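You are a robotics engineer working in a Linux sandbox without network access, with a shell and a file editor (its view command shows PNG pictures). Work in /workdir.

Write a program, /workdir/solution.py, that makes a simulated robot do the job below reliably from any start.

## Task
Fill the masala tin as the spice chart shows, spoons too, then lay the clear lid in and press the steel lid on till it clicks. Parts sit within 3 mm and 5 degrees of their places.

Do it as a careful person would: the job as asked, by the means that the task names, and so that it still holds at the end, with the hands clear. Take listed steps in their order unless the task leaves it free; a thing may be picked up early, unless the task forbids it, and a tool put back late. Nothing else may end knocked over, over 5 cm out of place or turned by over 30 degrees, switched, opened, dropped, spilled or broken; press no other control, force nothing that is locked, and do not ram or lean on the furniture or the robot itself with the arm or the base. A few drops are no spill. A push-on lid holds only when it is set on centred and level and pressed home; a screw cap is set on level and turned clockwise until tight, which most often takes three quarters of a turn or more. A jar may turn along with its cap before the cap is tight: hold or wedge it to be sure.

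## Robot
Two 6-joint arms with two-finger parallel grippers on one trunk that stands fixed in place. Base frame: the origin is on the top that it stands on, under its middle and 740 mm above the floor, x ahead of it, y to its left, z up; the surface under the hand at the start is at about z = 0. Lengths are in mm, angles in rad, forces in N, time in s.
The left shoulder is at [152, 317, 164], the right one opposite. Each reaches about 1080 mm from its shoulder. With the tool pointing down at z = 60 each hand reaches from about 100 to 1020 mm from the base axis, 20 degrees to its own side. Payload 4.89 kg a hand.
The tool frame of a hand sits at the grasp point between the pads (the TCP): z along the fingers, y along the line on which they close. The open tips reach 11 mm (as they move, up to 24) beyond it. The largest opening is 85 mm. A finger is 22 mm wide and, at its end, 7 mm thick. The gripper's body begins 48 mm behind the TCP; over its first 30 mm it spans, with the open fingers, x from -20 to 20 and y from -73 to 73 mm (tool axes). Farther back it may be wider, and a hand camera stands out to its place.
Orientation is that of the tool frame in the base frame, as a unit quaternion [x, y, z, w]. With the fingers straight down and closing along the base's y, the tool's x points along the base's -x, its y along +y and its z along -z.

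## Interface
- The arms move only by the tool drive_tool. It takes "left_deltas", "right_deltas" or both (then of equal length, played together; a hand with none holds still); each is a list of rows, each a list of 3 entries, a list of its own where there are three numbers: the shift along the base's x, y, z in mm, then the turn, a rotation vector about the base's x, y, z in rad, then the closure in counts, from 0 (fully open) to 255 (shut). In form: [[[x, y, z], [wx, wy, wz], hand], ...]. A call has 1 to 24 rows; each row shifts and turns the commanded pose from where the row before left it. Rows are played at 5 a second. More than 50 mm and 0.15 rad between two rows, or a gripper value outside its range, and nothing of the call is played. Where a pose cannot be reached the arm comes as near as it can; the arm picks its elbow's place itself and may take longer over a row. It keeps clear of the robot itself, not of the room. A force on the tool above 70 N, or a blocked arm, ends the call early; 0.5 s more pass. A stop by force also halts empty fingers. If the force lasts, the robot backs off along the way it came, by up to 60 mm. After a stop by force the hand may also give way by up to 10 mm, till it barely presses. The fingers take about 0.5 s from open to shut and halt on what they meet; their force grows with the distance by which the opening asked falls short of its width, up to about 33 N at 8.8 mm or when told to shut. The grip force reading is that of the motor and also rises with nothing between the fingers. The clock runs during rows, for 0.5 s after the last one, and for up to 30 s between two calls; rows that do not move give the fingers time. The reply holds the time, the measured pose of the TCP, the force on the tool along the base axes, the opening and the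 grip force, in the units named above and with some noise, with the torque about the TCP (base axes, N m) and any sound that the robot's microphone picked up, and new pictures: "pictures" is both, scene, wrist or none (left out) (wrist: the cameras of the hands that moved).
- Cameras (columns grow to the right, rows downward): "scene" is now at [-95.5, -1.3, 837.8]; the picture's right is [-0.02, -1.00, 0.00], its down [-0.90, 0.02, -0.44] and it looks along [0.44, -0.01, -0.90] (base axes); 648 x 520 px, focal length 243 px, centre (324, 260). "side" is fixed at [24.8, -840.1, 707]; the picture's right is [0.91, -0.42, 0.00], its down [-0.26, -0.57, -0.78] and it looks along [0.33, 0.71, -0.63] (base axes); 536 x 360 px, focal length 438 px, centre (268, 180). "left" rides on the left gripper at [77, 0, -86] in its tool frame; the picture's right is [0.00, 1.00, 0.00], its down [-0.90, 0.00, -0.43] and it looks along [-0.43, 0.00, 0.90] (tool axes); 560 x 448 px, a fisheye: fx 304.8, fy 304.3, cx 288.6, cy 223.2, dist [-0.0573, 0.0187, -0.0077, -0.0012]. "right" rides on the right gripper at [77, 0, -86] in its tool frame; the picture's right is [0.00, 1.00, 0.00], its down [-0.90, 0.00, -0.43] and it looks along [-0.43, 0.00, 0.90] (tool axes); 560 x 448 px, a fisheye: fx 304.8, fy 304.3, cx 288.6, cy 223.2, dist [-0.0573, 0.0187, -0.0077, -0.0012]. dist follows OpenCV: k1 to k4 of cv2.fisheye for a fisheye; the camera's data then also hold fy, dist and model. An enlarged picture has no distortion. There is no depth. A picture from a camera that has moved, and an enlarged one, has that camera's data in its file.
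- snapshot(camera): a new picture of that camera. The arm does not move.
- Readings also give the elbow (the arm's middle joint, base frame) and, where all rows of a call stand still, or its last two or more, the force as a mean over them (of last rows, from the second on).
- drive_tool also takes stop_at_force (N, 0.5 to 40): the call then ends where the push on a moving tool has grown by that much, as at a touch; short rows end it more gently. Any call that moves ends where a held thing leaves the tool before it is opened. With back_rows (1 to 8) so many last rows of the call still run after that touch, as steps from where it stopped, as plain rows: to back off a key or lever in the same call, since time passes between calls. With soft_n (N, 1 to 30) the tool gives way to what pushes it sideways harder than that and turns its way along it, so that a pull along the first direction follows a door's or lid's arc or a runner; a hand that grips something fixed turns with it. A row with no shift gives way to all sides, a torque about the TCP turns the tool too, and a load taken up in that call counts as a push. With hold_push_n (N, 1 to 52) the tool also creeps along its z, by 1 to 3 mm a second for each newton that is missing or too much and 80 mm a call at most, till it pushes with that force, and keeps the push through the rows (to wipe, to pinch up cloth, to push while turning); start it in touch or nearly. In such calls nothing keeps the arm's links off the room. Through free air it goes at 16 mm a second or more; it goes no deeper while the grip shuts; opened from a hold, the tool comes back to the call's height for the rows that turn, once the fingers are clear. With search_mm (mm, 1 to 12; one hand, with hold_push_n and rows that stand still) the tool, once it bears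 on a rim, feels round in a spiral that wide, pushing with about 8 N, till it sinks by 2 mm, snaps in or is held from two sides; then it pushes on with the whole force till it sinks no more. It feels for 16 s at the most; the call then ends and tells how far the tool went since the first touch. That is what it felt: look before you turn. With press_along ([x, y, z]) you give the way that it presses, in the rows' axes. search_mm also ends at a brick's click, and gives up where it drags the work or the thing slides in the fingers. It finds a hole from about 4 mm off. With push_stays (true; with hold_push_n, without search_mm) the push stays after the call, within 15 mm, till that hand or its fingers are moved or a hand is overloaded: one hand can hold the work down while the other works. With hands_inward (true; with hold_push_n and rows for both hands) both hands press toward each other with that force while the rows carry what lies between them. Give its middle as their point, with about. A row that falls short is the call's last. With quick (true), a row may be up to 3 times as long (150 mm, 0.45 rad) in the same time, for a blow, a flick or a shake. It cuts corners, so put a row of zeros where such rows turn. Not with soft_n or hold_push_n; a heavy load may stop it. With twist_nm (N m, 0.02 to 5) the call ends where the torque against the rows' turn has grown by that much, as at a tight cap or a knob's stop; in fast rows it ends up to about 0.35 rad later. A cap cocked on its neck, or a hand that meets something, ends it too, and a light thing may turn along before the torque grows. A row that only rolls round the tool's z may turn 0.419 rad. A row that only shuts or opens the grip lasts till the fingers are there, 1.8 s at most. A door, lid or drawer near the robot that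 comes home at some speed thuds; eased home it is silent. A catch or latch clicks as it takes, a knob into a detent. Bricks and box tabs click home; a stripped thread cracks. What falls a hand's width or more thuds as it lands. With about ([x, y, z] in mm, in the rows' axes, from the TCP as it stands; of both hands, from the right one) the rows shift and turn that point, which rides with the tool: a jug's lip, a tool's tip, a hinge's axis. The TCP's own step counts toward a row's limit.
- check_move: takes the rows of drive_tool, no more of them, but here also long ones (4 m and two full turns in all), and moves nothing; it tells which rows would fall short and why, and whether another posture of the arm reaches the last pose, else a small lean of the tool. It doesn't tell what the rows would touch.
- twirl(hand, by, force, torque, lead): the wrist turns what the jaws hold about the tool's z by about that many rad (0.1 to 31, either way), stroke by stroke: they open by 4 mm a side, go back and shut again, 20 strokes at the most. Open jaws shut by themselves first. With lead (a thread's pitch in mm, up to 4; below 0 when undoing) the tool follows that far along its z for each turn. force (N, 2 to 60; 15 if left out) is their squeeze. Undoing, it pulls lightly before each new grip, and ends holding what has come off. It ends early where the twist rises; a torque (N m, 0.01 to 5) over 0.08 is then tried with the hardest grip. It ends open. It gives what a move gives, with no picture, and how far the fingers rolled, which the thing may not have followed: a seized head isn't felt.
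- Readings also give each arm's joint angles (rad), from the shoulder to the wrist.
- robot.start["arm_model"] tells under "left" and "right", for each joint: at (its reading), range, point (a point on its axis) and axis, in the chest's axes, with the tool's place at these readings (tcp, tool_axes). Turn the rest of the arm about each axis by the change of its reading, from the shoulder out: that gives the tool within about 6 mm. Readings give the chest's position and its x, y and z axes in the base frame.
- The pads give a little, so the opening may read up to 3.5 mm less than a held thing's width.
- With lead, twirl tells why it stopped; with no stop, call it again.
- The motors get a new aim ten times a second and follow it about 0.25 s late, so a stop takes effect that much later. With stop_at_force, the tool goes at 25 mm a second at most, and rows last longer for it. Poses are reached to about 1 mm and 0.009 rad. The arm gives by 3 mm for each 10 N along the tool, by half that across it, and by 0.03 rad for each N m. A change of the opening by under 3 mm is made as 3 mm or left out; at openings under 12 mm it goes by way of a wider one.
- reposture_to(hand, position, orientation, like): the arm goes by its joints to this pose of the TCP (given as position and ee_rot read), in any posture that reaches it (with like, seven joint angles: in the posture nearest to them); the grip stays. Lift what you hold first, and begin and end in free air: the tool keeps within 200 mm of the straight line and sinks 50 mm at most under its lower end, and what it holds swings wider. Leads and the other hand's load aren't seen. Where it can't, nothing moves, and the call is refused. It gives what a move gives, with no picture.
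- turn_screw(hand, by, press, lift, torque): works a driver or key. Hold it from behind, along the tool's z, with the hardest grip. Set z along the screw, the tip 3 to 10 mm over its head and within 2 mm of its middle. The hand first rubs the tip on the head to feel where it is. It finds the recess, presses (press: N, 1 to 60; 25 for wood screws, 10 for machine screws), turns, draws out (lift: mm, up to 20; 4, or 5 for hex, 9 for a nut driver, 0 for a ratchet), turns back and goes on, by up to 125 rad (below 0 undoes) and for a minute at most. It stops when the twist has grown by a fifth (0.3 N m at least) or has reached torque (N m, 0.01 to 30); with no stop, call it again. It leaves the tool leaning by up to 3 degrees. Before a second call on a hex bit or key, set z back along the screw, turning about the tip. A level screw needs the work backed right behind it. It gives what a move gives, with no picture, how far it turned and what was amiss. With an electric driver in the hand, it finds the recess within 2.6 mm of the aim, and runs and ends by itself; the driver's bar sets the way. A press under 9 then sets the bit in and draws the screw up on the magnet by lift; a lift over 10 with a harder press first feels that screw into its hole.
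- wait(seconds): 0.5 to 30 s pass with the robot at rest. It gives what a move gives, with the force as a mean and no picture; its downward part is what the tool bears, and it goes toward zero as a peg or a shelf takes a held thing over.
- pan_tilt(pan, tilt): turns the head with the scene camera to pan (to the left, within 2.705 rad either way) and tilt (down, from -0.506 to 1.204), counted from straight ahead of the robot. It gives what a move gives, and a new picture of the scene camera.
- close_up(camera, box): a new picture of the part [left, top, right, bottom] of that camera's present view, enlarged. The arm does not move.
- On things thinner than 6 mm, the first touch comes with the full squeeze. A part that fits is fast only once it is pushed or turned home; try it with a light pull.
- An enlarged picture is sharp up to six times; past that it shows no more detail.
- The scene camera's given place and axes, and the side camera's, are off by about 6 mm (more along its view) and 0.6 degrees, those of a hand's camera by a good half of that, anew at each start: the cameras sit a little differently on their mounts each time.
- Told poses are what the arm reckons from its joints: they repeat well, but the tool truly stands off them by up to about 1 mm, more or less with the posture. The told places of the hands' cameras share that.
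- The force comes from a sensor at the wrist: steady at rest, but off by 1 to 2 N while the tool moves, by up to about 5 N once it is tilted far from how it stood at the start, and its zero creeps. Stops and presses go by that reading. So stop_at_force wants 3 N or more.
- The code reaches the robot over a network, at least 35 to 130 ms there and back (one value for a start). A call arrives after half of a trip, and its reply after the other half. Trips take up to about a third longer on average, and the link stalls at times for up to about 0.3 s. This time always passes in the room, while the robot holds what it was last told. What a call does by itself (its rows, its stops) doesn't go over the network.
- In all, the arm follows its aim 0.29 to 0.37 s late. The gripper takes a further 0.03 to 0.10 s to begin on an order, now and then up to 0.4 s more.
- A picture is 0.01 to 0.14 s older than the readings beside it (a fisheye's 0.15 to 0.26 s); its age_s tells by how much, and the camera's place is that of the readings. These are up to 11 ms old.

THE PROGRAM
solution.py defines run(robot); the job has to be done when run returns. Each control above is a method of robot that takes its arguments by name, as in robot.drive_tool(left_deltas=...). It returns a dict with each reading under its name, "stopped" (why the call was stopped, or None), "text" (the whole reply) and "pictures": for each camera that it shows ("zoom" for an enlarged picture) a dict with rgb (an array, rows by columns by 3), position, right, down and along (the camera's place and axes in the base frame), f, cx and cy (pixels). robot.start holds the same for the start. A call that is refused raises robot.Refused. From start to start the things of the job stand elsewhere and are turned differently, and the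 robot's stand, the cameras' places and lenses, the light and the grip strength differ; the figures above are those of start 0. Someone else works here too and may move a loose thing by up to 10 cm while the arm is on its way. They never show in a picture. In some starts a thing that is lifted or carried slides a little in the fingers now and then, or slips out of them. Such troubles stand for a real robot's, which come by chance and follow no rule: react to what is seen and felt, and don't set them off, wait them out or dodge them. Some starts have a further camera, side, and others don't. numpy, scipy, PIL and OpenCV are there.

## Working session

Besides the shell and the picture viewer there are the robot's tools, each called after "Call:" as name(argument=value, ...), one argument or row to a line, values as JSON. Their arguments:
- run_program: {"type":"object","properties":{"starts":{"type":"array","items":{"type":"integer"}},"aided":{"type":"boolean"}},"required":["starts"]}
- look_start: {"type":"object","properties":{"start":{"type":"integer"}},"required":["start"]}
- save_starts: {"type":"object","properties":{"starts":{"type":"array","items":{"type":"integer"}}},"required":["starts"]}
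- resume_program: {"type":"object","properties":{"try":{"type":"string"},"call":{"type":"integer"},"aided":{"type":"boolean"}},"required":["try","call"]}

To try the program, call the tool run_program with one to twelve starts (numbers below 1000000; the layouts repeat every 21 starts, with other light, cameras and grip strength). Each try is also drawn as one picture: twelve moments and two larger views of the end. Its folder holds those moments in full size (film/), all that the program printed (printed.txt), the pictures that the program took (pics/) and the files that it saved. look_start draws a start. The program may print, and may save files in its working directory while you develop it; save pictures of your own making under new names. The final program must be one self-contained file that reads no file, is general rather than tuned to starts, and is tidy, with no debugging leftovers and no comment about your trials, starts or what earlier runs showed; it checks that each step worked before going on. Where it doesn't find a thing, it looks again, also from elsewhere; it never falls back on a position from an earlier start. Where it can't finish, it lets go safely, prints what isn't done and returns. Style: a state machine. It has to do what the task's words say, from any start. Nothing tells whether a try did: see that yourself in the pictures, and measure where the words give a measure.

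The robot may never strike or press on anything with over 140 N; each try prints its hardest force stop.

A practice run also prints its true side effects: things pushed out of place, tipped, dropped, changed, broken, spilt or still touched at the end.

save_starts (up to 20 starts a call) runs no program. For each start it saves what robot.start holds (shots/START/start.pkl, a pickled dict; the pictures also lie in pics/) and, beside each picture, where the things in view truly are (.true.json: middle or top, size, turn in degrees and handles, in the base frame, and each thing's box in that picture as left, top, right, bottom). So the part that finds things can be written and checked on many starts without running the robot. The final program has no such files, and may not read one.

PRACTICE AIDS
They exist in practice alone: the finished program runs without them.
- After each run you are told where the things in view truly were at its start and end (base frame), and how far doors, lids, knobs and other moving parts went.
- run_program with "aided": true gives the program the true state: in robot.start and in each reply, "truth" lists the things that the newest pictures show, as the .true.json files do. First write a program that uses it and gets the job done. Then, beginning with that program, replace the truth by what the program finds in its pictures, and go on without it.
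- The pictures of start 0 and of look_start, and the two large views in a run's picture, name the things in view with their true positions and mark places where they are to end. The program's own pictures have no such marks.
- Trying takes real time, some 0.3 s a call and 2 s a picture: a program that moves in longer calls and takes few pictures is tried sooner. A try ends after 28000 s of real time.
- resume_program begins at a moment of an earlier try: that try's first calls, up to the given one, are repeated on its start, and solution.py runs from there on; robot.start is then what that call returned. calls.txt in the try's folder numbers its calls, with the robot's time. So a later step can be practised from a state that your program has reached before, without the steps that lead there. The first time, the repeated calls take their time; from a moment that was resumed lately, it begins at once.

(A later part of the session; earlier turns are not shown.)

```bash
cd /workdir && cat src/5_arm.py src/6_grasp.py
```

```text
# ---------------------------------------------------------------------------------- moving

POSE_WEIGHTS = np.array([1, 1, 1, 90, 200])  # mm that a rad of yaw or of pitch counts for


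def effort(a, b):
    return length((a - b) * POSE_WEIGHTS)


def plan_path(free, start, goal, low, high, random):
    """A chain of poses from start to goal that passes free(): straight, over the top, or by two growing trees."""

    def clear_part(*path):
        poses = steps_along(path, 10, 0.07)
        blocked = np.flatnonzero(~free(poses))
        return poses[:blocked[0]] if len(blocked) else poses, not len(blocked)

    def shortened(path):
        path = [path[0], *steps_along(path, 60, 0.5)]
        kept = [0]
        while kept[-1] < len(path) - 1:
            ahead = range(len(path) - 1, kept[-1] + 1, -1)
            kept.append(next((i for i in ahead if clear_part(path[kept[-1]], path[i])[1]), kept[-1] + 1))
        return [path[i] for i in kept]

    if clear_part(start, goal)[1]:
        return [start, goal]
    for height in np.linspace(min(start[2], goal[2]), high[2], 6)[1:]:
        path = [start, *(shifted(end, max(0, height - end[2]) * UP) for end in (start, goal)), goal]
        if clear_part(*path)[1]:
            return shortened(path)
    trees = [[[start]], [[goal]]]
    for attempt in range(500):
        aim, branches = random.uniform(low, high), {}
        for side in (attempt % 2, 1 - attempt % 2):
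            branch = min(trees[side], key=lambda branch: effort(branch[-1], aim))
            poses, arrived = clear_part(branch[-1], aim)
            if not arrived and len(poses) < 4:
                break
            aim = aim if arrived else poses[len(poses) * 2 // 3]
            branches[side] = branch + [aim]
            trees[side].append(branches[side])
            if arrived and len(branches) == 2:
                return shortened(branches[0] + branches[1][-2::-1])
    return None


class Rig:
    """The link to the robot, with its latest readings."""

    def __init__(self, robot):
        self.robot, self.readings = robot, dict(robot.start)
        self.world = World()
        self.world.arms = [Arm(self, hand) for hand in SIDES]
        self.random = np.random.default_rng(0)

    def call(self, control, **arguments):
        try:
            reply = getattr(self.robot, control)(**arguments)
        except self.robot.Refused as refusal:
            raise Trouble(f"{control} was refused: {refusal}") from refusal
        if isinstance(reply, dict):
            self.readings.update(reply)
        return reply

    def view(self, picture, arm=None):
        """A View of a picture taken just now; arm is the one that the camera rides on."""
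        capsules = MAST + [capsule for each in self.world.arms for capsule in each.capsules()]
        if arm is None:
            return View(picture, capsules)
        return View(arm.corrected(picture), capsules)


class Arm:
    """One arm with its gripper and camera."""

    def __init__(self, rig, hand):
        self.rig, self.hand = rig, hand
        self.closure = 0
        self.camera_error = np.zeros(6)
        self.rest, self.at_rest = self.pose, self.capsules()
        self.take_aim(self.pose)

    def reading(self, name):
        return np.array(self.rig.readings[f"{self.hand}_{name}"], float)

    @property
    def position(self):
        return self.reading("position")

    @property
    def axes(self):
        return Rotation.from_quat(self.reading("ee_rot")).as_matrix()

    @property
    def opening(self):
        return float(self.reading("grip_width"))

    @property
    def pose(self):
        axes = self.axes
        angles = np.arctan2(-axes[0, 1], axes[1, 1]), np.arctan2(axes[2, 0], -axes[2, 2])
        return self.unwound(np.r_[self.position, angles][None])[0]

    def unwound(self, poses):
        """The same poses with their yaw on the turn that the wrist has to take."""
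        poses, pan = poses.copy(), Skeleton(self.hand, poses).pan
        poses[:, 3] = pan + wrap(poses[:, 3] - pan)
        return poses

    def capsules(self):
        return Skeleton(self.hand, self.pose).capsules(self.opening)

    def corrected(self, picture):
        """The picture with its camera where the calibration found it."""
        turn = Rotation.from_rotvec(self.axes @ self.camera_error[3:])
        return {**picture, "position": picture["position"] + self.axes @ self.camera_error[:3],
                **{name: turn.apply(np.array(picture[name])) for name in ("right", "down", "along")}}

    def look(self):
        return self.rig.view(self.rig.call("snapshot", camera=self.hand)["pictures"][self.hand], self)

    def rows(self, poses):
        shifts = np.diff(np.vstack([self.aim, poses[:, :3]]), axis=0)
        turns = Rotation.from_matrix(np.concatenate([self.aim_axes[None], tool_axes(poses)]))
        turns = (turns[1:] * turns[:-1].inv()).as_rotvec()
        return [[shift.tolist(), turn.tolist(), self.closure] for shift, turn in zip(shifts, turns)]

    def still(self, count):
        return [[[0, 0, 0], [0, 0, 0], self.closure]] * count

    def drive(self, rows, **options):
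        return self.rig.call("drive_tool", **{f"{self.hand}_deltas": rows}, **options)

    def take_aim(self, pose):
        """Notes the pose that the arm is told to hold, which the next rows start from.

        The arm stands up to half of its finest step off that pose; what is beyond that is drift.
        """
        miss, slip = self.position - pose[:3], Rotation.from_matrix(self.axes @ tool_axes(pose).T).as_rotvec()
        self.aim = self.position - 0.75 * np.clip(miss, -0.55, 0.55)
        self.aim_axes = Rotation.from_rotvec(-0.75 * np.clip(slip, -0.005, 0.005)).as_matrix() @ self.axes

    def play(self, rows, **options):
        """Plays rows and comes to rest; tells whether a touch ended them."""
        rows = rows + self.still(1)
        for first in range(0, len(rows), 24):
            stop = self.drive(rows[first:first + 24], **options)["stopped"]
            if stop:
                self.take_aim(self.pose)
                if "as much as was asked" in stop:
                    return True
                raise Trouble(stop)
        return False

    def move(self, *poses, step=40, **options):
        """Goes straight from pose to pose; tells whether a touch ended the move."""
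        touched = self.play(self.rows(steps_along([self.pose, *poses], step, 0.125)), **options)
        self.take_aim(self.pose if touched else poses[-1])
        return touched

    def settle(self, pose):
        """Comes as near to a pose as the arm's finest step allows."""
        self.move(pose)
        for _ in range(3):
            miss = pose[:3] - self.position
            if np.abs(miss[:2]).max() > 0.6:
                self.play([[[*miss[:2], 0], [0, 0, 0], self.closure]])
                self.take_aim(pose)

    def lift(self, height, step, **options):
        """Goes straight up, or down, and leaves the rest of the pose just as it is; tells of a touch."""
        count = int(abs(height) / step) + 1
        touched = self.play([[[0, 0, height / count], [0, 0, 0], self.closure]] * count, **options)
        self.take_aim(self.pose)
        return touched

    def set_opening(self, opening):
        self.closure = int(np.clip(round(255 * (1 - opening / WIDE_OPEN)), 0, 255))
        self.drive(self.still(1))

    def allows(self, path):
        """Whether the robot itself finds a chain of poses in reach."""
        step = max(25, sum(effort(a, b) for a, b in zip(path, path[1:])) / max(1, 23 - len(path)))
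        rows = self.rows(steps_along(path, step, step / POSE_WEIGHTS[3]))
        return "every row is in reach" in self.rig.call("check_move", **{f"{self.hand}_deltas": rows[:24]})["text"]

    def route(self, goal, load=None, skip=(), then=(), also=None, opening=None):
        """A path to the goal that keeps clear of everything, from whose end the poses in then can be reached.

        also may give a further margin that the poses have to keep.
        """
        ends = np.array([self.pose, goal])

        def margins(poses):
            room, own = self.rig.world.margins(self, poses, opening or self.opening, load, skip)
            return room if also is None else np.minimum(room, also(poses)), own

        end_room, end_own = margins(ends)
        carrying = load is not None
        low = np.r_[ends[:, :2].min(0) - 220, ends[:, 2].min(), ends[:, 3].min() - 1, ends[:, 4].min()]
        high = np.r_[ends[:, :2].max(0) + 220, ends[:, 2].max() + (70 if carrying else 220),
                     ends[:, 3].max() + 1, ends[:, 4].max()]
        for wanted_own in (0, 12, 25):
            def free(poses):
                room, own = margins(poses)
                away = effort(poses[:, None], ends)
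                return ((room >= np.minimum(14 if carrying else 25, (end_room - 1.5 + 0.15 * away).min(1)))
                        & (own >= np.minimum(wanted_own, (end_own - 1.5 + 0.05 * away).min(1))))

            path = plan_path(free, *ends, low, high, self.rig.random)
            if path is None:
                break
            if self.allows([*path, *then]):
                return path
        return None

    def follow(self, path, step=40):
        self.move(*path[1:], step=step)
        if effort(self.pose, path[-1]) > 12:
            raise Trouble(f"the {self.hand} arm fell short of its aim")

    def travel(self, goal, **options):
        path = self.route(goal, **options)
        if path is None:
            raise Trouble(f"the {self.hand} arm has no clear way")
        self.follow(path)

    def choose_rest(self):
        """Moves high up and off to its own side, where it waits while the other arm works."""
        angles = SIDES[self.hand] * np.arange(-0.5, 1.0, 0.1)
        places = SHOULDERS[self.hand] + 320 * heading(angles) + 240 * UP
        poses = np.column_stack([places, angles, np.zeros_like(angles)])
        room, own = self.rig.world.margins(self, poses, WIDE_OPEN)
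        self.rest = poses[np.argmax(np.minimum(room, 50) + np.minimum(own, 10) - 40 * np.abs(angles - angles[6]))]
        self.move(shifted(self.pose, (self.rest[2] - self.pose[2]) * UP))
        self.park()
        self.at_rest = self.capsules()

    def park(self):
        if effort(self.pose, self.rest) > 15:
            self.travel(self.rest)


# ---------------------------------------------------------------------------------- choosing grips

RELEASE = 4.0  # how much wider than a part the fingers open to leave it in the tin
LEANS = np.radians([0, 15, -15, 27, -27, 38, -38, 48, 57])


@dataclass(frozen=True)
class Grip:
    """A way to take a part.

    The pads close from opening to width, reaching depth under the height top but staying over floor. Their
    middle is off the part's by ahead and aside (the tool's own level axes) and by along (a spoon's handle).
    They are told to close to shut; from a light grip they open without springing wide.
    """
    width: float
    opening: float
    top: float
    depth: float
    floor: float = 0.0
    ahead: float = 0.0
    aside: float = 0.0
    along: float = 0.0
    shut: float = 0.0

    def poses(self, arm, thing, pitch=0.0, yaws=None):
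        if yaws is None:
            yaws = thing.yaw + around(2) if self is BY_HANDLE else around(120)
        lean, reach = abs(np.sin(pitch)), tip_reach(self.width)
        corner = max(self.floor + 2, self.top - self.depth - 14 * lean)
        offset = [self.ahead + (reach - FINGER_HALF_WIDTH) * np.sin(pitch), self.aside,
                  corner + FINGER_HALF_WIDTH * lean + reach * np.cos(pitch)]
        places = thing.place + self.along * heading(thing.yaw) + turned(offset, yaws)
        return arm.unwound(np.column_stack([places, yaws, np.full_like(yaws, pitch)]))

    def hover(self, poses, gap=12):
        """Back along the tool from these poses, to where the fingertips are over the part."""
        pitch = poses[..., 4]
        return backed_off(poses, (self.depth + 14 * np.abs(np.sin(pitch)) + gap) / np.cos(pitch))

    def holds(self, arm):
        fits = 5 < arm.opening < 45 if self is BY_BOWL else -3.5 < arm.opening - self.width < 2.5
        return fits and arm.reading("gripper_force") > 6


BY_SIDES = Grip(58, WIDE_OPEN, 40, 15)
BY_WALL = Grip(5.5, 26, 40, 13, floor=SPICE_TOP, aside=27)
BY_HANDLE = Grip(8, 30, 10, 5.5, along=9.5, shut=5.5)
BY_BOWL = Grip(20, 66, 10, 8, along=-BOWL_OFFSET)
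GRIPS_TO_PLACE = {
    CUP: (BY_SIDES, BY_WALL),
    SPOON: (BY_HANDLE,),
    CLEAR_LID: (Grip(19, 54, 18, 12, floor=3),),
    STEEL_LID: (Grip(29, 64, 36, 17, floor=16),)}
GRIPS_TO_SHIFT = {**GRIPS_TO_PLACE, CUP: (BY_SIDES, BY_WALL), SPOON: (BY_HANDLE, BY_BOWL)}


@dataclass(eq=False)
class Hold:
    """A part in a hand: where it is from the TCP, and how it is turned, both with the tool's yaw taken out."""
    arm: Arm
    thing: Thing
    grip: Grip
    offset: np.ndarray
    turn: float
    pitch: float

    @classmethod
    def at(cls, arm, thing, grip, pose):
        return cls(arm, thing, grip, turned(thing.place - pose[:3], -pose[3]), thing.yaw - pose[3], pose[4])

    def carried(self, pose):
        """The part as it is when the hand has this pose."""
        return replace(self.thing, place=pose[:3] + turned(self.offset, pose[3]), yaw=pose[3] + self.turn)

    def poses(self, place, yaws):
        """The hand's poses that bring the part to a place."""
        places = place - turned(self.offset, yaws)
        return self.arm.unwound(np.column_stack([places, yaws, np.full_like(yaws, self.pitch)]))

    def load(self):
        pose = np.array([0, 0, 0, 0, self.pitch])
        return self.carried(pose).outline() @ tool_axes(pose)


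@dataclass(eq=False)
class Pick:
    """How to take a part up; direct if it can go to its place from there."""
    arm: Arm
    thing: Thing
    grip: Grip
    pose: np.ndarray
    opening: float
    score: float
    direct: bool = False

    @property
    def roomy(self):
        return self.opening >= self.grip.width + 12

    def count_like(self, others):
        return sum(other.arm is self.arm and effort(other.pose, self.pose) < 35 for other in others)


def rate(world, arm, stations, opening, thing, least_room, enough_room, load=None):
    """Scores for pose candidates that each pass through several stations; -inf for those that do not fit."""
    room, own = world.margins(arm, np.concatenate(stations), opening, load, skip=[thing])
    room, own = (margin.reshape(len(stations), -1).min(0) for margin in (room, own))
    wrist_turn = np.abs(Skeleton(arm.hand, stations[0]).pan - stations[0][:, 3])
    score = 20 * np.minimum(room / enough_room, 1) + 0.25 * np.minimum(own, 30) - 0.6 * wrist_turn
    return np.where((room >= least_room) & (own >= 0), score, -np.inf)


def rate_picks(world, arm, thing, grip, pitch):
    """Poses to take a part, their scores, and the widest opening with which any of them fits."""
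    poses = grip.poses(arm, thing, pitch)
    hover = grip.hover(poses)
    stations = [poses, (poses + hover) / 2, hover, shifted(poses, 14 * UP)]
    for opening, least_room in ((grip.opening, 5), (grip.width + 12, 2), (grip.width + 6, 0), (grip.width + RELEASE, -1)):
        scores = rate(world, arm, stations, opening, thing, least_room, 20)
        if np.isfinite(scores).any():
            break
    scores -= 0.4 * (grip.opening - opening) + 12 * abs(pitch)
    if grip is BY_BOWL:
        scores -= 8 + 10 * np.abs(np.sin(2 * (poses[:, 3] - thing.yaw)))
    return poses, scores, opening


def over_tin(poses, target):
    """The poses raised so that a part bound for the target is clear above the tin."""
    return shifted(poses, (TIN.height + 12 - target.place[2]) * UP)


def rate_puts(world, arm, poses, thing, grip, target, least_room):
    stations = [poses, shifted(poses, 8 * UP), over_tin(poses, target)]
    return rate(world, arm, stations, grip.width + RELEASE, thing, least_room, 4)


class Placing:
    """The ways in which the arms could put a part in its place."""

    def __init__(self, world, thing, target):
        self.world, self.thing = world, thing
        grips = GRIPS_TO_PLACE[thing.kind]
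        for least_room, self.grip in product((1.2, 0.0, -2.0), grips):
            self.scores = {arm: rate_puts(world, arm, self.grip.poses(arm, target), thing, self.grip, target, least_room)
                           for arm in world.arms}
            if any(np.isfinite(scores).any() for scores in self.scores.values()):
                return
        raise Trouble(f"there is no room for the fingers at the place of the {thing}")

    def picks(self, thing):
        """Picks that lead straight to the place, with the part where thing says."""
        for arm, puts in self.scores.items():
            if np.isfinite(puts).any():
                poses, scores, opening = rate_picks(self.world, arm, thing, self.grip, 0.0)
                scores = scores + (puts if self.grip is BY_HANDLE else puts.max())
                scores -= 0.02 * apart(poses, SHOULDERS[arm.hand])
                yield from (Pick(arm, thing, self.grip, pose, opening, score, True)
                            for pose, score in zip(poses, scores) if np.isfinite(score))


def shifting_picks(world, thing):
    """Picks, leaning if need be, that do to move a part somewhere handier."""
    for arm, grip, pitch in product(world.arms, GRIPS_TO_SHIFT[thing.kind], LEANS):
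        if grip is not BY_WALL or pitch == 0:
            poses, scores, opening = rate_picks(world, arm, thing, grip, pitch)
            yield from (Pick(arm, thing, grip, pose, opening, score)
                        for pose, score in zip(poses, scores) if np.isfinite(score))


def varied(picks, count):
    """The best picks that differ clearly from each other."""
    chosen = []
    for pick in sorted(picks, key=lambda pick: -pick.score):
        if len(chosen) < count and not pick.count_like(chosen):
            chosen.append(pick)
    return chosen


def spots_aside(world, hold, placing):
    """Poses that set a held part down on a free spot from which it can go straight to its place, best first."""
    thing, arm = hold.thing, hold.arm
    spots = grid([60, -650], [620, 650], 20).reshape(-1, 3)
    gaps = np.min([world.room(spots + 2 * UP, [thing]), world.table.inset(spots), length(spots) - 90]
                  + [apart(spots, shoulder) - 140 for shoulder in SHOULDERS.values()], 0) - thing.kind.radius
    costs = apart(spots, thing.place) + 0.5 * apart(spots, world.all(TIN)[0].place) - 6 * np.minimum(gaps, 55)
    tried = []
    for index in np.argsort(costs):
        spot = spots[index]
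        if gaps[index] < 14 or any(apart(spot, other) < 35 for other in tried):
            continue
        tried.append(spot)
        poses = hold.poses(spot, around(36))
        scores = rate(world, arm, [poses, hold.grip.hover(poses), shifted(poses, 20 * UP)],
                      hold.grip.opening, thing, 8, 20) - 2 * np.abs(poses[:, 3] - arm.pose[3])
        if np.isfinite(scores).any():
            pose = poses[np.argmax(scores)]
            moved = hold.carried(pose)
            with world.swapped(thing, moved):
                handy = any(pick.opening == pick.grip.opening for pick in placing.picks(moved))
            if handy:
                yield pose
```

```bash
cd /workdir && cat src/7_job.py
```

```text
# ---------------------------------------------------------------------------------- the job

COUNTS = {TIN: 1, CUP: 7, SPOON: 2, CLEAR_LID: 1, STEEL_LID: 1}
SLOT_ORDER = (0, 3, 4, 2, 1, 5, 6)  # the leaflet's order; 0 is the middle, then clockwise from the far side


class State(Enum):
    SURVEY = auto()
    READ_CHART = auto()
    SEARCH = auto()
    CALIBRATE = auto()
    CHOOSE = auto()
    APPROACH = auto()
    GRASP = auto()
    SET_ASIDE = auto()
    PUT = auto()
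    INSPECT = auto()
    NUDGE = auto()
    PRESS = auto()
    RECOVER = auto()
    FINISH = auto()


@dataclass(eq=False)
class Step:
    """One part to be put in its place; slot is where that is on the chart."""
    kind: Kind
    spice: str = ""
    slot: int = 0
    thing: Thing = None
    tries: Counter = field(default_factory=Counter)
    failed: list = field(default_factory=list)

    def __str__(self):
        return f"{self.spice} {self.kind.name}".strip()


class Job:
    """The state machine. Each state is the method of its name, and returns the next state."""

    def __init__(self, robot):
        self.rig = Rig(robot)
        self.world = self.rig.world
        self.arm = self.world.arms[0]
        self.steps, self.step = [], None
        self.pattern_yaw = 0.0
        self.calibrated = self.closed = False
        self.placing = self.pick = self.hold = None
        self.last_seen = self.tin_seen_by = None
        self.troubles = []

    def run(self):
        state = State.SURVEY
        for _ in range(600):
            if state is State.FINISH:
                break
            try:
                state = getattr(self, state.name.lower())()
            except Trouble as trouble:
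                print(f"{state.name.lower()}: {trouble}")
                self.troubles.append(trouble)
                state = State.RECOVER if len(self.troubles) < 25 else State.FINISH
        self.finish()

    # What is where

    @property
    def tin(self):
        return self.world.all(TIN)[0]

    def contents(self):
        held = self.hold and self.hold.thing
        return [thing for thing in self.world.things if thing.kind is not TIN and thing is not held
                and thing.place[2] > 0 and apart(thing.place, self.tin.place) < TIN.radius]

    def missing(self):
        return [kind for kind, count in COUNTS.items() if len(self.world.all(kind)) < count]

    def target(self, step):
        place = self.tin.place + (RING_RADIUS if step.slot else 0) * heading(self.pattern_yaw - (step.slot - 1) * np.pi / 3)
        place[2] = {CUP: TIN_FLOOR, SPOON: TIN_FLOOR + SPICE_TOP}.get(step.kind) or self.world.support(step.kind, place)
        return Thing(step.kind, place, self.pattern_yaw - np.pi / 2, step.spice)

    def is_placed(self, step):
        """Whether a step's part is in its place; the margin widens once it has been corrected a few times."""
        if step.thing is None or step.thing.place[2] == 0:
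            return False
        target = self.target(step)
        patience = min(step.tries["nudge"] + max(step.tries["put"] - 1, 0), 3) / 3
        margin = 1.4 if step.kind is CUP else 2.7
        askew = step.kind is SPOON and abs(wrap(step.thing.yaw - target.yaw)) > np.radians(3 + 1.5 * patience)
        return apart(step.thing.place, target.place) < margin + (2.7 - margin) * patience and not askew

    def use(self, arm):
        """Makes this the working arm, with the other one out of its way."""
        if arm is not self.arm:
            self.arm.park()
            self.arm = arm

    def look_at(self, aim, distance, arms=None, turn=None):
        """Brings a hand over a point and returns its view; turn asks for a turn of the wrist."""
        yaws, pitches = np.array(list(product(around(24), np.radians([0, 20, -20, 35, -35, 50])))).T
        sight = np.linspace([77, 0, -60], [0, 0, distance], 12)[:-3]
        options = []
        for arm in arms or self.world.arms:
            poses = arm.unwound(backed_off(np.column_stack([np.tile(aim, (len(yaws), 1)), yaws, pitches]), distance))
            room, own = self.world.margins(arm, poses, WIDE_OPEN)
            own = np.minimum(own, self.world.margins(arm, poses, WIDE_OPEN, sight)[1] + 10)
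            twist = Skeleton(arm.hand, poses).pan - poses[:, 3]
            costs = 400 * np.abs(pitches) + (0.2 * effort(poses, arm.pose) if turn is None else 90 * np.abs(twist - turn))
            options += [(cost + 60 * (arm is not self.arm), arm, pose)
                        for cost, pose, fits in zip(costs, poses, (room > 12) & (own > 0)) if fits]
        for _, arm, pose in sorted(options, key=lambda option: option[0])[:4]:
            self.use(arm)
            path = arm.route(pose)
            if path:
                arm.follow(path)
                if arm.opening < WIDE_OPEN - 5:
                    arm.set_opening(WIDE_OPEN)
                return arm.look()
        return None

    def scene_close_up(self, scene, points):
        """The scene camera's enlarged view of these points."""
        pixels, size = scene.project(points), scene.free.shape[::-1]
        pixels = np.clip(pixels[np.abs(pixels).max(1) < 9000], 0, size)
        if not len(pixels) or np.ptp(pixels, axis=0).min() < 20:
            return None
        box = [*pixels.min(0).tolist(), *pixels.max(0).tolist()]
        return self.rig.view(self.rig.call("close_up", camera="scene", box=box)["pictures"]["zoom"])

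    def scene(self, pan=0.0, tilt=1.15):
        return self.rig.view(self.rig.call("pan_tilt", pan=pan, tilt=tilt)["pictures"]["scene"])

    def note_tin(self, view):
        """Measures the tin and what is in it; returns those of them that were not found."""
        tin, contents = self.tin, self.contents()
        found = measure(view, tin) or refind(view, self.world, tin)
        if found is None:
            return [tin]
        for thing in contents:
            thing.place = thing.place + found.place - tin.place
        tin.place = found.place
        covered = [thing for thing in contents if thing.kind in (CLEAR_LID, STEEL_LID)]
        unseen = []
        for thing in covered[-1:] or contents:
            found = measure(view, thing)
            if found is None:
                unseen.append(thing)
            else:
                thing.place, thing.yaw = found.place, found.yaw
        return unseen

    def forget(self, thing):
        self.last_seen = thing.place
        self.world.things.remove(thing)
        for step in self.steps:
            if step.thing is thing:
                step.thing = None

    # The states

    def survey(self):
        """Finds the table and its walls, and clears the arms away from the view."""
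        self.world.table = find_table([self.scene()])
        for arm in self.world.arms:
            arm.set_opening(WIDE_OPEN)
            arm.choose_rest()
        self.world.table = find_table([self.scene(0.5), self.scene()])
        self.pattern_yaw = self.world.table.yaw
        return State.READ_CHART

    def read_chart(self):
        """Finds the two boards and turns the chart into the list of steps."""
        for pan in (self.world.table.yaw, self.world.table.yaw - 0.4, self.world.table.yaw + 0.4):
            scene = self.scene(pan, 0.9)
            self.world.boards = find_boards(scene, self.world.table)
            if not self.world.boards:
                continue
            self.world.table.reach_under(self.world.boards)
            chart = self.world.boards[0]
            view = self.scene_close_up(scene, chart.corners(25))
            reading = view and read_chart(view, chart)
            if reading:
                spices, with_spoon = reading
                self.steps = ([Step(CUP, spices[slot], slot) for slot in SLOT_ORDER]
                              + [Step(SPOON, spices[slot], slot) for slot in with_spoon]
                              + [Step(CLEAR_LID), Step(STEEL_LID)])
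                return State.SEARCH
        raise Trouble("the spice chart could not be read")

    def search(self):
        """Looks over the table until every part is accounted for."""
        cells = grid([-120, -760], [680, 800], 20)
        wanted = (self.world.table.inset(cells) > 20) & (length(cells) > 80)
        for board in self.world.boards:
            wanted &= board.distance(cells) > 20
        for shoulder in SHOULDERS.values():
            wanted &= apart(cells, shoulder) > 115
        weight = np.exp(-apart(cells, np.array([280, 0]) if self.last_seen is None else self.last_seen)
                        / (500 if self.last_seen is None else 120))

        def take_in(view):
            if view is not None:
                take_stock(view, self.world, self.missing())
                seen = view.sample(cells)[1] & view.sample(cells + 40 * UP)[1] & (view.grain(cells) < 2)
                unseen[ndimage.binary_erosion(seen, iterations=2, border_value=1)] = False

        unseen = wanted.copy()
        if not self.calibrated:
            scene = self.scene()
            for y in (-300, 0, 300):
                take_in(self.scene_close_up(scene, grid([-60, y - 260], [641, y + 261], 20).reshape(-1, 3)))
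            for arm in self.world.arms:
                take_in(arm.look())
        for distance in (220, 150):
            for _ in range(14):
                if not self.missing():
                    name_cups(self.world)
                    return State.CHOOSE if self.calibrated else State.CALIBRATE
                if not unseen.any():
                    break
                need = ndimage.gaussian_filter(unseen * weight, 3) * unseen
                aim = cells[np.unravel_index(np.argmax(need), need.shape)]
                take_in(self.look_at(aim, distance))
                unseen[apart(cells, aim) < 50] = False
            unseen = wanted.copy()
        print("Not found:", ", ".join(kind.name for kind in self.missing()))
        return State.FINISH

    def calibrate(self):
        """Learns how each hand's camera sits on its mount, from views of the tin's rim from all sides."""
        for arm in sorted(self.world.arms, key=lambda arm: arm is not self.arm):
            arm.camera_error, sightings = np.zeros(6), []
            for turn, distance in ((2.2, 150), (1.1, 60), (0, 170), (-1.1, 60), (-2.2, 110)):
                view = self.look_at(self.tin.place + TIN.height * UP, distance, [arm], turn)
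                if view is not None and not self.note_tin(view):
                    sightings.append((view, arm.axes, replace(self.tin)))
            arm.camera_error = fit_camera(sightings)
        self.calibrated = True
        return State.CHOOSE

    def choose(self):
        """Takes the first step that is not done."""
        if self.missing():
            return State.SEARCH
        self.bind_parts()
        lidded = any(step.kind is CLEAR_LID and step.thing in self.contents() for step in self.steps)
        open_steps = [step for step in self.steps[-2 if lidded else 0:] if not self.is_placed(step)]
        if not open_steps:
            return State.PRESS
        self.step = step = open_steps[0]
        if step.tries["put"] > 7 or step.tries["nudge"] > 7 or step.tries["approach"] > 24:
            return State.FINISH
        if step.kind is CUP and step.thing in self.contents() and apart(step.thing.place, self.target(step).place) < 15:
            return State.NUDGE
        return State.APPROACH

    def bind_parts(self):
        for step in self.steps:
            if step.kind is CUP:
                step.thing = next(cup for cup in self.world.all(CUP) if cup.spice == step.spice)
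            elif step.thing is None:
                spare = [thing for thing in self.world.all(step.kind) if all(thing is not each.thing for each in self.steps)]
                step.thing = min(spare, key=lambda thing: apart(thing.place, self.target(step).place))

    def approach(self):
        """Brings the open hand just over the part, and checks that the part is where it was."""
        step, thing = self.step, self.step.thing
        step.tries["approach"] += 1
        self.placing = Placing(self.world, thing, self.target(step))
        direct = list(self.placing.picks(thing))
        easy = [pick for pick in direct if pick.roomy and not pick.count_like(step.failed)]
        self.pick, path = (self.reachable(easy) or self.reachable(direct + list(shifting_picks(self.world, thing)))
                           or (None, None))
        if self.pick is None:
            raise Trouble(f"the {thing} is out of reach")
        if thing.kind is STEEL_LID and self.pick.direct and self.tin_seen_by is not self.arm:
            return State.INSPECT
        arm, grip = self.arm, self.pick.grip
        arm.set_opening(self.pick.opening)
        arm.follow(path)
        for _ in range(3):
            before, view = replace(thing), arm.look()
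            if thing in self.contents():
                self.note_tin(view)
            found = measure(view, thing) or refind(view, self.world, thing)
            if found is None:
                self.forget(thing)
                return State.SEARCH
            thing.place, thing.yaw = found.place, found.yaw
            take_stock(view, self.world, skip=[thing])
            turn = wrap(thing.yaw - before.yaw) if grip is BY_HANDLE else 0.0
            if apart(thing.place, before.place) > 12 or abs(turn) > 0.3:
                return State.CHOOSE
            self.pick.pose = grip.poses(arm, thing, self.pick.pose[4], self.pick.pose[3:4] + turn)[0]
            if apart(thing.place, before.place) < 3 and abs(turn) < 0.1:
                name_cups(self.world)
                return State.GRASP if thing.kind is not CUP or thing.spice == self.step.spice else State.CHOOSE
            arm.move(grip.hover(self.pick.pose))
        return State.CHOOSE

    def reachable(self, picks):
        """The best pick that its arm has a way to, with that way."""
        for pick in varied([replace(pick, score=pick.score - 20 * pick.count_like(self.step.failed)) for pick in picks], 6):
            self.use(pick.arm)
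            path = pick.arm.route(pick.grip.hover(pick.pose), then=[pick.pose, shifted(pick.pose, 14 * UP)],
                                  opening=pick.opening)
            if path:
                return pick, path
        return None

    def grasp(self):
        """Lowers the fingers round the part, shuts them if it is between them, and lifts it a little."""
        arm, pick, thing = self.arm, self.pick, self.pick.thing
        hover = pick.grip.hover(pick.pose)
        if arm.move(hover, pick.pose, step=5, stop_at_force=6) and effort(arm.pose, pick.pose) > 3:
            self.step.failed.append(pick)
            arm.move(hover)
            raise Trouble(f"the fingers met something on the way to the {thing}")
        found = measure(arm.look(), thing)
        if found is None or apart(found.place, thing.place) > 2.5:
            arm.move(hover)
            return State.APPROACH
        arm.set_opening(pick.grip.shut)
        if not pick.grip.holds(arm):
            self.step.failed.append(pick)
            arm.set_opening(pick.opening)
            arm.move(hover)
            raise Trouble(f"the fingers did not close on the {thing}")
        self.hold = Hold.at(arm, thing, pick.grip, arm.pose)
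        arm.move(shifted(arm.pose, 14 * UP), step=7)
        return State.PUT if pick.direct else State.SET_ASIDE

    def check_hold(self, view):
        """Measures how the part lies in the hand; tells whether that is still much as it was taken."""
        hold, pose = self.hold, self.arm.pose
        found = measure_held(view, hold.carried(pose)) if hold.grip.holds(self.arm) else None
        if found is None:
            return False
        taken = Hold.at(self.arm, hold.thing, hold.grip, self.pick.pose)
        self.hold = replace(Hold.at(self.arm, found, hold.grip, pose), thing=hold.thing)
        return length(self.hold.offset - taken.offset) < 4

    def carry(self, goal, then):
        """Takes the held part to a pose, if it can without passing over other loose parts."""
        hold = self.hold
        loose = [thing for thing in self.world.things
                 if thing is not hold.thing and apart(thing.place, self.tin.place) > TIN.radius]

        def beside_loose_parts(poses):
            places = poses[:, :3] + turned(hold.offset, poses[:, 3])
            return np.min([apart(places, thing.place) - thing.kind.radius for thing in loose], 0) - hold.thing.kind.radius + 14

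        options = dict(load=hold.load(), skip=[hold.thing], then=then)
        path = loose and self.arm.route(goal, also=beside_loose_parts, **options) or self.arm.route(goal, **options)
        if path:
            self.arm.follow(path, step=22)
        return bool(path)

    def lower(self, pose, beyond=4):
        """Lowers the held part until it bears on something; returns how far short of the pose that was."""
        self.arm.lift(pose[2] - beyond - self.arm.position[2], 4, stop_at_force=4)
        return self.arm.position[2] - pose[2]

    def let_go(self, opening):
        thing, found = self.hold.thing, self.hold.carried(self.arm.pose)
        self.arm.set_opening(opening)
        thing.place, thing.yaw = np.r_[found.place[:2], self.world.support(thing.kind, found.place)], found.yaw
        self.hold = None

    def set_aside(self):
        """Puts the held part on a free spot, to be taken again with a better grip."""
        hold = self.hold
        for _, pose in zip(range(5), spots_aside(self.world, hold, self.placing)):
            if self.carry(shifted(pose, 14 * UP), [pose, hold.grip.hover(pose)]):
                self.lower(pose, beyond=14)
                self.let_go(hold.grip.opening)
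                self.arm.move(hold.grip.hover(self.arm.pose))
                return State.APPROACH
        raise Trouble(f"there is no free spot for the {hold.thing}")

    def put_poses(self, yaws=None):
        """The poses that leave the held part in its place, best first."""
        hold, target = self.hold, self.target(self.step)
        if hold.thing.kind is SPOON:
            yaws = np.array([target.yaw - hold.turn])
        poses = hold.poses(target.place, around(240) if yaws is None else yaws)
        scores = rate_puts(self.world, self.arm, poses, hold.thing, hold.grip, target, -2.5)
        scores -= 0.4 * np.abs(poses[:, 3] - self.arm.pose[3])
        return [poses[index] for index in np.argsort(-scores) if np.isfinite(scores[index])]

    def tin_has_stayed(self, above):
        """Looks past a held lid that is about to hide the tin."""
        for side in (1, -1):
            if self.carry(shifted(above, 60 * side * heading(above[3] + np.pi / 2)), [above]):
                found = measure(self.arm.look().without(self.hold.carried(self.arm.pose)), self.tin)
                return found is not None and apart(found.place, self.tin.place) < 4
        return True

    def put(self):
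        """Carries the part over its place, lines it up by sight, and sets it down."""
        arm, step = self.arm, self.step
        step.tries["put"] += 1
        poses = self.check_hold(arm.look()) and self.put_poses()
        if not poses:
            return State.SET_ASIDE
        if step.kind is STEEL_LID and not self.tin_has_stayed(over_tin(poses[0], self.target(step))):
            self.tin_seen_by = None
            return State.SET_ASIDE
        for pose in poses[:60:15]:
            if self.carry(over_tin(pose, self.target(step)), [pose]):
                break
        else:
            return State.SET_ASIDE
        for _ in range(4):
            view = arm.look()
            if step.kind is not STEEL_LID:
                self.note_tin(view)
            poses = self.check_hold(view) and self.put_poses(pose[3] + np.radians(np.arange(-8, 9)))
            if not poses:
                return State.SET_ASIDE
            pose, above = poses[0], over_tin(poses[0], self.target(step))
            lined_up = apart(above, arm.pose) < 5
            arm.settle(above)
            if lined_up:
                if self.lower(pose) < 2.5 + 8 * (step.kind is STEEL_LID):
                    self.let_go(self.hold.grip.width + RELEASE)
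                    arm.lift(20, 8)
                    return State.INSPECT
                arm.move(above, step=15)
        return State.SET_ASIDE

    def inspect(self):
        """Looks at the tin from above and measures everything in it."""
        arm = self.arm
        if arm.pose[2] < TIN.height + 50:
            arm.lift(TIN.height + 55 - arm.pose[2], 25)
        for turn in (None, 1.2, -1.2):
            view = self.look_at(self.tin.place + TIN.height * UP, 75, [arm], turn)
            unseen = self.note_tin(view) if view is not None else [self.tin]
            if not unseen:
                self.tin_seen_by = arm
                return State.CHOOSE
        for thing in unseen:
            self.forget(thing)
        return State.SEARCH

    def nudge(self):
        """Slides a cup in the tin to its place by spreading the fingertips inside it."""
        step, cup, target = self.step, self.step.thing, self.target(self.step)
        step.tries["nudge"] += 1
        spread = 2 * (np.sqrt(CUP.rings[0][0] ** 2 - FINGER_HALF_WIDTH ** 2) - 7) + 0.8
        height = (CUP.height - 4 + tip_reach(spread)) * UP
        for arm, turn in product(sorted(self.world.arms, key=lambda arm: arm is not self.arm), (0.5, -0.5)):
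            yaw = bearing(target.place - cup.place) + turn * np.pi
            start, end = arm.unwound(np.array([[*(thing.place + height), yaw, 0] for thing in (cup, target)]))
            above = shifted(start, 45 * UP)
            if self.world.margins(arm, np.array([above, start, end]), spread)[1].min() < 0:
                continue
            self.use(arm)
            path = arm.route(above, then=[start, end])
            if path:
                arm.follow(path)
                arm.set_opening(20)
                if not arm.move(start, step=5, stop_at_force=5):
                    arm.move(end, step=3)
                    arm.set_opening(spread)
                    arm.set_opening(24)
                return State.INSPECT
        raise Trouble(f"the {cup} is out of reach")

    def press(self):
        """Presses on the steel lid's knob with the shut fingers until the lid clicks home."""
        self.step = step = self.steps[-1]
        step.tries["press"] += 1
        if step.tries["press"] > 4:
            return State.FINISH
        arm = self.arm
        knob = arm.unwound(np.array([[*(step.thing.place + (STEEL_LID.height + tip_reach(0)) * UP), arm.pose[3], 0]]))[0]
        above = shifted(knob, 25 * UP)
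        arm.set_opening(0)
        arm.travel(above)
        arm.move(shifted(knob, -8 * UP), step=3, stop_at_force=4)
        reply = arm.drive(arm.still(20), hold_push_n=50)
        self.closed = "click" in reply["text"]
        arm.take_aim(arm.pose)
        arm.move(above)
        return State.FINISH if self.closed else State.INSPECT

    def recover(self):
        """Gets the hand into a known state after something went wrong."""
        arm, hold = self.arm, self.hold
        if not self.steps:
            return State.SURVEY if len(self.troubles) < 3 else State.FINISH
        if hold and hold.grip.holds(arm):
            return State.SET_ASIDE
        if hold:
            hold.thing.place = hold.carried(arm.pose).place
            self.forget(hold.thing)
            self.hold = None
        if arm.pose[2] < 110:
            arm.move(backed_off(arm.pose, (110 - arm.pose[2]) / np.cos(arm.pose[4])), step=15)
        return State.CHOOSE if self.calibrated else State.SEARCH

    def finish(self):
        """Leaves the hands empty and clear, and tells what is not done."""
        try:
            if self.hold:
                self.lower(shifted(self.arm.pose, -self.hold.carried(self.arm.pose).place[2] * UP))
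                self.let_go(self.hold.grip.width + 2 * RELEASE)
                self.arm.move(backed_off(self.arm.pose, 50), step=15)
            self.arm.park()
        except Trouble as trouble:
            print(f"The hand could not be cleared: {trouble}")
        if self.closed:
            print("The tin is filled and closed.")
        elif self.steps and not self.missing():
            left = [f"place the {step}" for step in self.steps if not self.is_placed(step)]
            print("Not done:", ", ".join(left + ["press the steel lid on"]))
        else:
            print("Not done: the tin is not filled and closed.")


def run(robot):
    Job(robot).run()
```

```bash
cd /workdir && ls dev && cat dev/load.py dev/truthy.py dev/build.sh dev/log.py dev/ed.py dev/calib.py dev/t_measure.py
```

```text
aid.py
bad.pkl
base.py
build.sh
cal.pkl
calib.py
ed.py
fitself.py
kin0.py
lay.py
load.py
log.py
mont.py
prof.pkl
resume.py
room.py
showv.py
t1.py
t_R.py
t_cups.py
t_est.py
t_measure.py
t_plan.py
t_table.py
things.py
tile.py
trace.py
truthy.py
x_env.py
"""exec all src parts into this namespace"""
import glob,pickle,json,sys,os
sys.path.insert(0,'/workdir/dev')
for _f in sorted(glob.glob('/workdir/src/*.py')):
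    exec(compile(open(_f).read(),_f,'exec'))
from things import things as true_things
from tile import tile
def shot(s): return pickle.load(open(f'/workdir/shots/{s}/start.pkl','rb'))
def pose_from(reply,h):
    A=Rotation.from_quat(reply[h+'_ee_rot']).as_matrix()
    return np.r_[reply[h+'_position'],np.arctan2(-A[0,1],A[1,1]),np.arctan2(A[2,0],-A[2,2])]
def caps_from(reply):
    return MAST+[c for h in SIDES for c in Skeleton(h,pose_from(reply,h)).capsules(reply[h+'_grip_width'])]
exec(open('/workdir/dev/aid.py').read())
def load_views(run):
    out=[]
    for d in pickle.load(open(f'/workdir/runs/{run}/views.pkl','rb')):
        d['run']=run;d['i']=len(out);out.append(d)
    return out
def make_view(d):
    pic=dict(d['pic']);pic['rgb']=cv2.imdecode(pic['rgb'],1)
    v=View(pic,caps_from(d['readings']));v.d=d;w=World();world_from_truth(w,d['truth']);v.true=w.things;return v
def polar(view,c,r0,r1,step=.25,n=180):
    r=np.arange(r0,r1,step);P=c+r[:,None,None]*heading(around(n))[None]
    col,seen=view.sample(P);return np.clip(np.exp(col)-8,0,255).astype(np.uint8)[...,::-1].copy(),seen


# ---- truth in place of vision
def _true(view):
    w=World();world_from_truth(w,view.truth);return w
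def _near(view,thing,r):
    c=[t for t in _true(view).things if t.kind is thing.kind and apart(t.place,thing.place)<r]
    return min(c,key=lambda t:apart(t.place,thing.place)) if c else None
def measure(view,thing):
    t=_near(view,thing,8)
    if t is not None:t.place[2]=thing.place[2]
    return t
def measure_held(view,thing):
    for t in view.truth:
        if apart(np.array(t['centre'],float),thing.place)<12 and KINDS.get(t['name'],CUP) is thing.kind and abs(t['centre'][2]-thing.kind.height/2-thing.place[2])<20:
            if t['tilt']>2:print('   true tilt',t['tilt'])
            return Thing(thing.kind,np.array(t['centre'],float)-thing.kind.height/2*UP,np.radians(t['yaw']))
def refind(view,world,thing):
    c=[t for t in _true(view).things if t.kind is thing.kind and apart(t.place,thing.place)<140 and (t.spice==thing.spice) and not any(o is not thing and o.kind is t.kind and apart(o.place,t.place)<10 for o in world.things)]
    if c:
        c[0].place[2]=world.support(thing.kind,c[0].place);print('   moved',thing,thing.place,c[0].place);return c[0]
def take_stock(view,world,kinds=(),skip=()):
    for t in _true(view).things:
        if t.kind in kinds and not any(o.kind is t.kind and apart(o.place,t.place)<20 for o in world.things) and view.sees(t.place[None])[0]:
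            t.place[2]=world.support(t.kind,t.place);world.things.append(t)
def name_cups(world):pass
def find_boards(view,table):
    w=World();world_from_truth(w,LOG['job'].rig.robot.start['truth']);b=sorted(w.boards,key=lambda b:b.width);return b if len(b)==2 else []
def read_chart(view,board):return ['salt','chilli','coriander','mustard','turmeric','cumin','cardamom'],[1,4]
def fit_camera(s):return np.zeros(6)
#!/bin/bash
# build.sh truth | log | final
cd /workdir
case $1 in
 truth) cat src/*.py dev/aid.py dev/truthy.py dev/log.py > solution.py;;
 log) cat src/*.py dev/log.py $2 > solution.py;;
 final) cat src/*.py > solution.py;;
esac
python3 -m py_compile solution.py && wc -l solution.py


# ---- development logging
import pickle,time
np.set_printoptions(suppress=True,precision=1,linewidth=200)
_logfile=open('log.txt','w');_print=print
def print(*a):_print(*a,file=_logfile,flush=True)
LOG=dict(views=[],dumps=[],job=None,state='',n=0,truth={})
_call=Rig.call
def _logged_call(self,control,**a):
    r=_call(self,control,**a);LOG['n']+=1
    if isinstance(r,dict):
        if r.get('truth') and r.get('pictures'):LOG['now']=r['truth']
        if control=='drive_tool' and ('hold_push_n' in a or any(w in r['text'] for w in('click','thud','sound','heard'))):print('   TEXT',[l for l in r['text'].split('\n') if not l.startswith(('left_','right_','chest','head','time'))][:6])
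    return r
Rig.call=_logged_call
_view=Rig.view
def _logged_view(self,picture,arm=None):
    v=_view(self,picture,arm);v.truth=LOG.get('now',[]);j=LOG['job']
    v.index=len(LOG['views'])
    LOG['views'].append(dict(pic={k:(cv2.imencode('.png',x)[1] if k=='rgb' else x) for k,x in picture.items()},truth=v.truth,hand=arm and arm.hand,state=LOG['state'],call=LOG['n'],
        readings={k:x for k,x in self.readings.items() if k.endswith(('position','ee_rot','grip_width'))},err=arm and arm.camera_error.copy(),
        step=str(j.step),held=j.hold and (str(j.hold.thing),j.hold.carried(j.arm.pose).place,j.hold.carried(j.arm.pose).yaw),
        things=[(t.kind.name,t.spice,t.place.copy(),t.yaw) for t in self.world.things],table=self.world.table and (self.world.table.yaw,self.world.table.low,self.world.table.high)))
    return v
Rig.view=_logged_view
def _dump(j):
    w=j.world
    return pickle.dumps(dict(call=LOG['n'],step=str(j.step),table=(w.table.yaw,w.table.low,w.table.high),boards=[(b.width,b.foot,b.yaw) for b in w.boards],things=[(t.kind.name,t.place,t.yaw,t.spice,t.colours) for t in w.things],
      steps=[(s.kind.name,s.spice,s.slot,w.things.index(s.thing) if s.thing else None,dict(s.tries)) for s in j.steps],pattern=j.pattern_yaw,arm=j.arm.hand,arms=[(a.closure,a.camera_error,a.rest,a.at_rest) for a in w.arms]))
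def _restore(j,d):
    K={k.name:k for k in COUNTS};w=j.world;w.table=Table(*d['table']);w.boards=[Board(*b) for b in d['boards']];w.things=[Thing(K[t[0]],*t[1:]) for t in d['things']]
    j.steps=[Step(K[k],s,n,None if i is None else w.things[i],Counter(t)) for k,s,n,i,t in d['steps']];j.pattern_yaw=d['pattern'];j.calibrated=True
    for a,x in zip(w.arms,d['arms']):
        a.closure,a.camera_error,a.rest,a.at_rest=x
        if a.hand==d['arm']:j.arm=a
    Job.survey=lambda self:State.CHOOSE;LOG['n']=d['call']
def _wrap_state(name):
    f=getattr(Job,name)
    def g(self):
        if name=='choose':LOG['dumps'].append(_dump(self))
        LOG['state']=name;t0=time.process_time();n0=LOG['n']
        try:return f(self)
        finally:
            if name!='choose':
                x=''
                if name=='approach' and self.pick:x=f'{self.pick.arm.hand} {self.pick.pose*[1,1,1,57.3,57.3]} w{self.pick.grip.width} a{self.pick.grip.ahead} o{self.pick.opening} direct {self.pick.direct} s{self.pick.score:.0f}'
                if name=='inspect' and self.world.all(TIN):x=' '.join(f'{s.spice[:4]}{s.kind.name[:2]}:{apart(s.thing.place,self.target(s).place):.1f}'+('/%.1fdeg'%np.degrees(wrap(s.thing.yaw-self.target(s).yaw)) if s.kind is SPOON else '') for s in self.steps if s.thing and s.thing.place[2]>0)
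                if name=='grasp':x='w %.1f'%self.arm.opening
                print(f"[{n0}] t{self.rig.readings['time_s']:.0f} cpu{time.process_time()-t0:.1f} {name} {self.step} {x}")
    setattr(Job,name,g)
for _s in State:_wrap_state(_s.name.lower())
_lower=Job.lower
def _l(self,pose,**k):
    e=self.arm.position[:2]-pose[:2];r=_lower(self,pose,**k);print('   lower short %.1f'%r,'above',e,'xy err',self.arm.position[:2]-pose[:2],'F',self.arm.reading('force'));return r
Job.lower=_l
_ch=Job.check_hold
def _c(self,view):
    o=self.hold.offset;r=_ch(self,view)
    if not r or length(self.hold.offset-o)>1.5:print('   hold',r,self.hold.offset-o,'w',self.arm.opening)
    return r
Job.check_hold=_c
_holds=Grip.holds
def _h(self,arm):
    r=_holds(self,arm)
    if not r:print('   no hold',arm.opening,arm.reading('gripper_force'))
    return r
Grip.holds=_h
def run(robot):
    job=LOG['job']=Job(robot)
    if 'RESUME' in globals():_restore(job,pickle.loads(RESUME))
    try:job.run()
    finally:
        pickle.dump(LOG['dumps'],open('dumps.pkl','wb'));pickle.dump(LOG['views'],open('views.pkl','wb'));_print('closed',job.closed,'troubles',[str(t)[:70] for t in job.troubles][:5],'tries',{str(s):dict(s.tries) for s in job.steps if sum(s.tries.values())>2+(s.kind is STEEL_LID)})
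def sub(f,a,b):
    f='/workdir/'+f;s=open(f).read();assert s.count(a)==1,(f,a[:60],s.count(a));open(f,'w').write(s.replace(a,b))
def between(f,a,b,new):
    f='/workdir/'+f;s=open(f).read();assert s.count(a)==1,(f,a,s.count(a));i=s.index(a);k=s.index(b,i+len(a)) if b else len(s);open(f,'w').write(s[:i]+new+s[k:])
G,W,V,S,A,P,J='src/1_geometry.py','src/2_world.py','src/3_view.py','src/4_vision.py','src/5_arm.py','src/6_grasp.py','src/7_job.py'
"""per-run camera calibration from the recorded calibrate views"""
from load import *
import load
RUNS=['020_start1','020_start11','020_start16','026_start1','026_start2','026_start7','027_start4','027_start9']
VERB=0
class FA:
    corrected=Arm.corrected
    def __init__(s,d,e):s.axes=Rotation.from_quat(d['readings'][d['hand']+'_ee_rot']).as_matrix();s.camera_error=e
def cview(d,E):
    pic=dict(d['pic']);pic['rgb']=cv2.imdecode(pic['rgb'],1)
    if d['hand']:pic=FA(d,E[d['hand']]).corrected(pic)
    v=View(pic,caps_from(d['readings']));v.d=d;w=World();world_from_truth(w,d['truth']);v.true=w.things;return v
def calibrate(V):
    E={h:np.zeros(6) for h in SIDES};S={}
    for h in SIDES:
        s=S[h]=[]
        for d in V:
            if d['state']=='calibrate' and d['hand']==h:
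                v=cview(d,E);t=[t for t in v.true if t.kind is TIN]
                f=t and measure(v,t[0],12,11)
                if f:s.append((v,FA(d,0).axes,f))
    F={h:fit_camera(S[h]) for h in SIDES};VERB and print([round(float(f[1]),2) for f in F.values()])
    return {h:F[h][0] if F[h][1]<.6 else fit_camera(S[h][2:])[0] for h in SIDES},S
if __name__=='__main__':
    np.set_printoptions(suppress=True,precision=1,linewidth=200)
    out={}
    for r in RUNS:
        V=load_views(r);E,S=calibrate(V);out[r]=E
        for h in SIDES:
            res=[]
            for v,_,f in S[h]:
                w=cview(v.d,E);t=[t for t in w.true if t.kind is TIN][0];g=measure(w,t);res.append(np.r_[(g.place-t.place)[:2],refine(w,g,True)[0].place[2],g.share])
            res=np.array(res);print(r,h,len(res),E[h]*[1,1,1,1e3,1e3,1e3],'mean',res[:,:2].mean(0),'sd',res[:,:3].std(0).round(2).tolist(),'z %.1f share %.2f'%(res[:,2].mean(),res[:,3].min()))
    pickle.dump(out,open('/workdir/dev/cal.pkl','wb'))
from calib import *
import collections
np.set_printoptions(suppress=True,precision=2,linewidth=200)
CAL=pickle.load(open('cal.pkl','rb'));rng=np.random.default_rng(0);R=collections.defaultdict(list);bad=[]
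def level(t):return t.place[2]
for r in sys.argv[1:] or RUNS:
    seen=collections.Counter()
    for d in load_views(r):
        if not d['hand'] or d['state'] in('search',):continue
        seen[d['state'],d['step']]+=1
        if seen[d['state'],d['step']]>3:continue
        v=cview(d,CAL[r]);tcp=np.array(d['readings'][d['hand']+'_position']);held=d['held'] and d['held'][1]
        tin=[t for t in v.true if t.kind is TIN];lids=[t for t in v.true if t.kind in(CLEAR_LID,STEEL_LID) and t.place[2]>20]
        if d['held'] and 'lid' in d['held'][0] and lids:v2=v.without(lids[-1])
        else:v2=v
        e0=None
        for t in sorted(v.true,key=lambda t:t.kind is not TIN):
            isheld=d['held'] and apart(t.place,held)<8 and d['held'][0].endswith(t.kind.name)
            intin=tin and t.kind is not TIN and apart(t.place,tin[0].place)<80 and not isheld
            near=apart(t.place,tcp)<(100 if intin or t.kind is TIN else 25)
            if not near or (lids and not isheld and t is not max(lids,key=lambda l:l.place[2]) and (t.kind is not TIN or any(l.kind is STEEL_LID and apart(l.place,t.place)<20 for l in lids) or (d['held'] and apart(held,t.place)<20))):continue
            if d['state'] in('approach','grasp') and (t.kind is TIN or intin) or (d['state']=='put' and intin):continue
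            g=replace(t,place=t.place+np.r_[rng.uniform(-3,3,2),0],yaw=t.yaw+rng.uniform(-.08,.08)*(t.kind is SPOON))
            f=measure(v if isheld else v2,g)
            key=(t.kind.name,'held' if isheld else d['state'] if t.kind is TIN else ('in '+d['state']) if intin else 'free')
            if f is None:R[key].append([99,99,99,0,0,0,0]);continue
            e=(f.place-t.place)[:2]
            if t.kind is TIN:e0=e
            if intin and e0 is not None:e=e-e0
            z=refine(v if isheld else v2,f,True)[0].place[2]-t.place[2]
            R[key].append([*e,np.degrees(wrap(f.yaw-t.yaw))*(t.kind is SPOON),f.share,f.score,z,getattr(f,'grow',0)])
            if length(e)>2.3 or f.share<.45:bad.append((r,d['i'],key,t.spice,e.round(1).tolist(),round(float(f.share),2)))
            for k in range(1):
                g=replace(t,place=t.place+rng.uniform(16,40)*heading(rng.uniform(0,7)))
                if not any(o.kind is g.kind and apart(o.place,g.place)<12 for o in v.true):
                    f=measure(v if isheld else v2,g);R[t.kind.name,'FALSE'].append([0,0,0,f.share if f else 0,f.score if f else 0,0,0])
for k in sorted(R):
    a=np.array(R[k]);e=np.hypot(a[:,0],a[:,1])
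    print('%-24s n%4d err'%(' '.join(k),len(a)),np.percentile(e,[50,95,100]),'yaw %.1f'%np.abs(a[:,2]).max(),'share',np.percentile(a[:,3],[0,5,95,100]),'score',np.percentile(a[:,4],[0,100]),'z %.1f sd %.1f grow %.2f'%(np.median(a[:,5]),a[:,5].std(),np.median(a[:,6])))
pickle.dump(bad,open('bad.pkl','wb'));print(len(bad))
```

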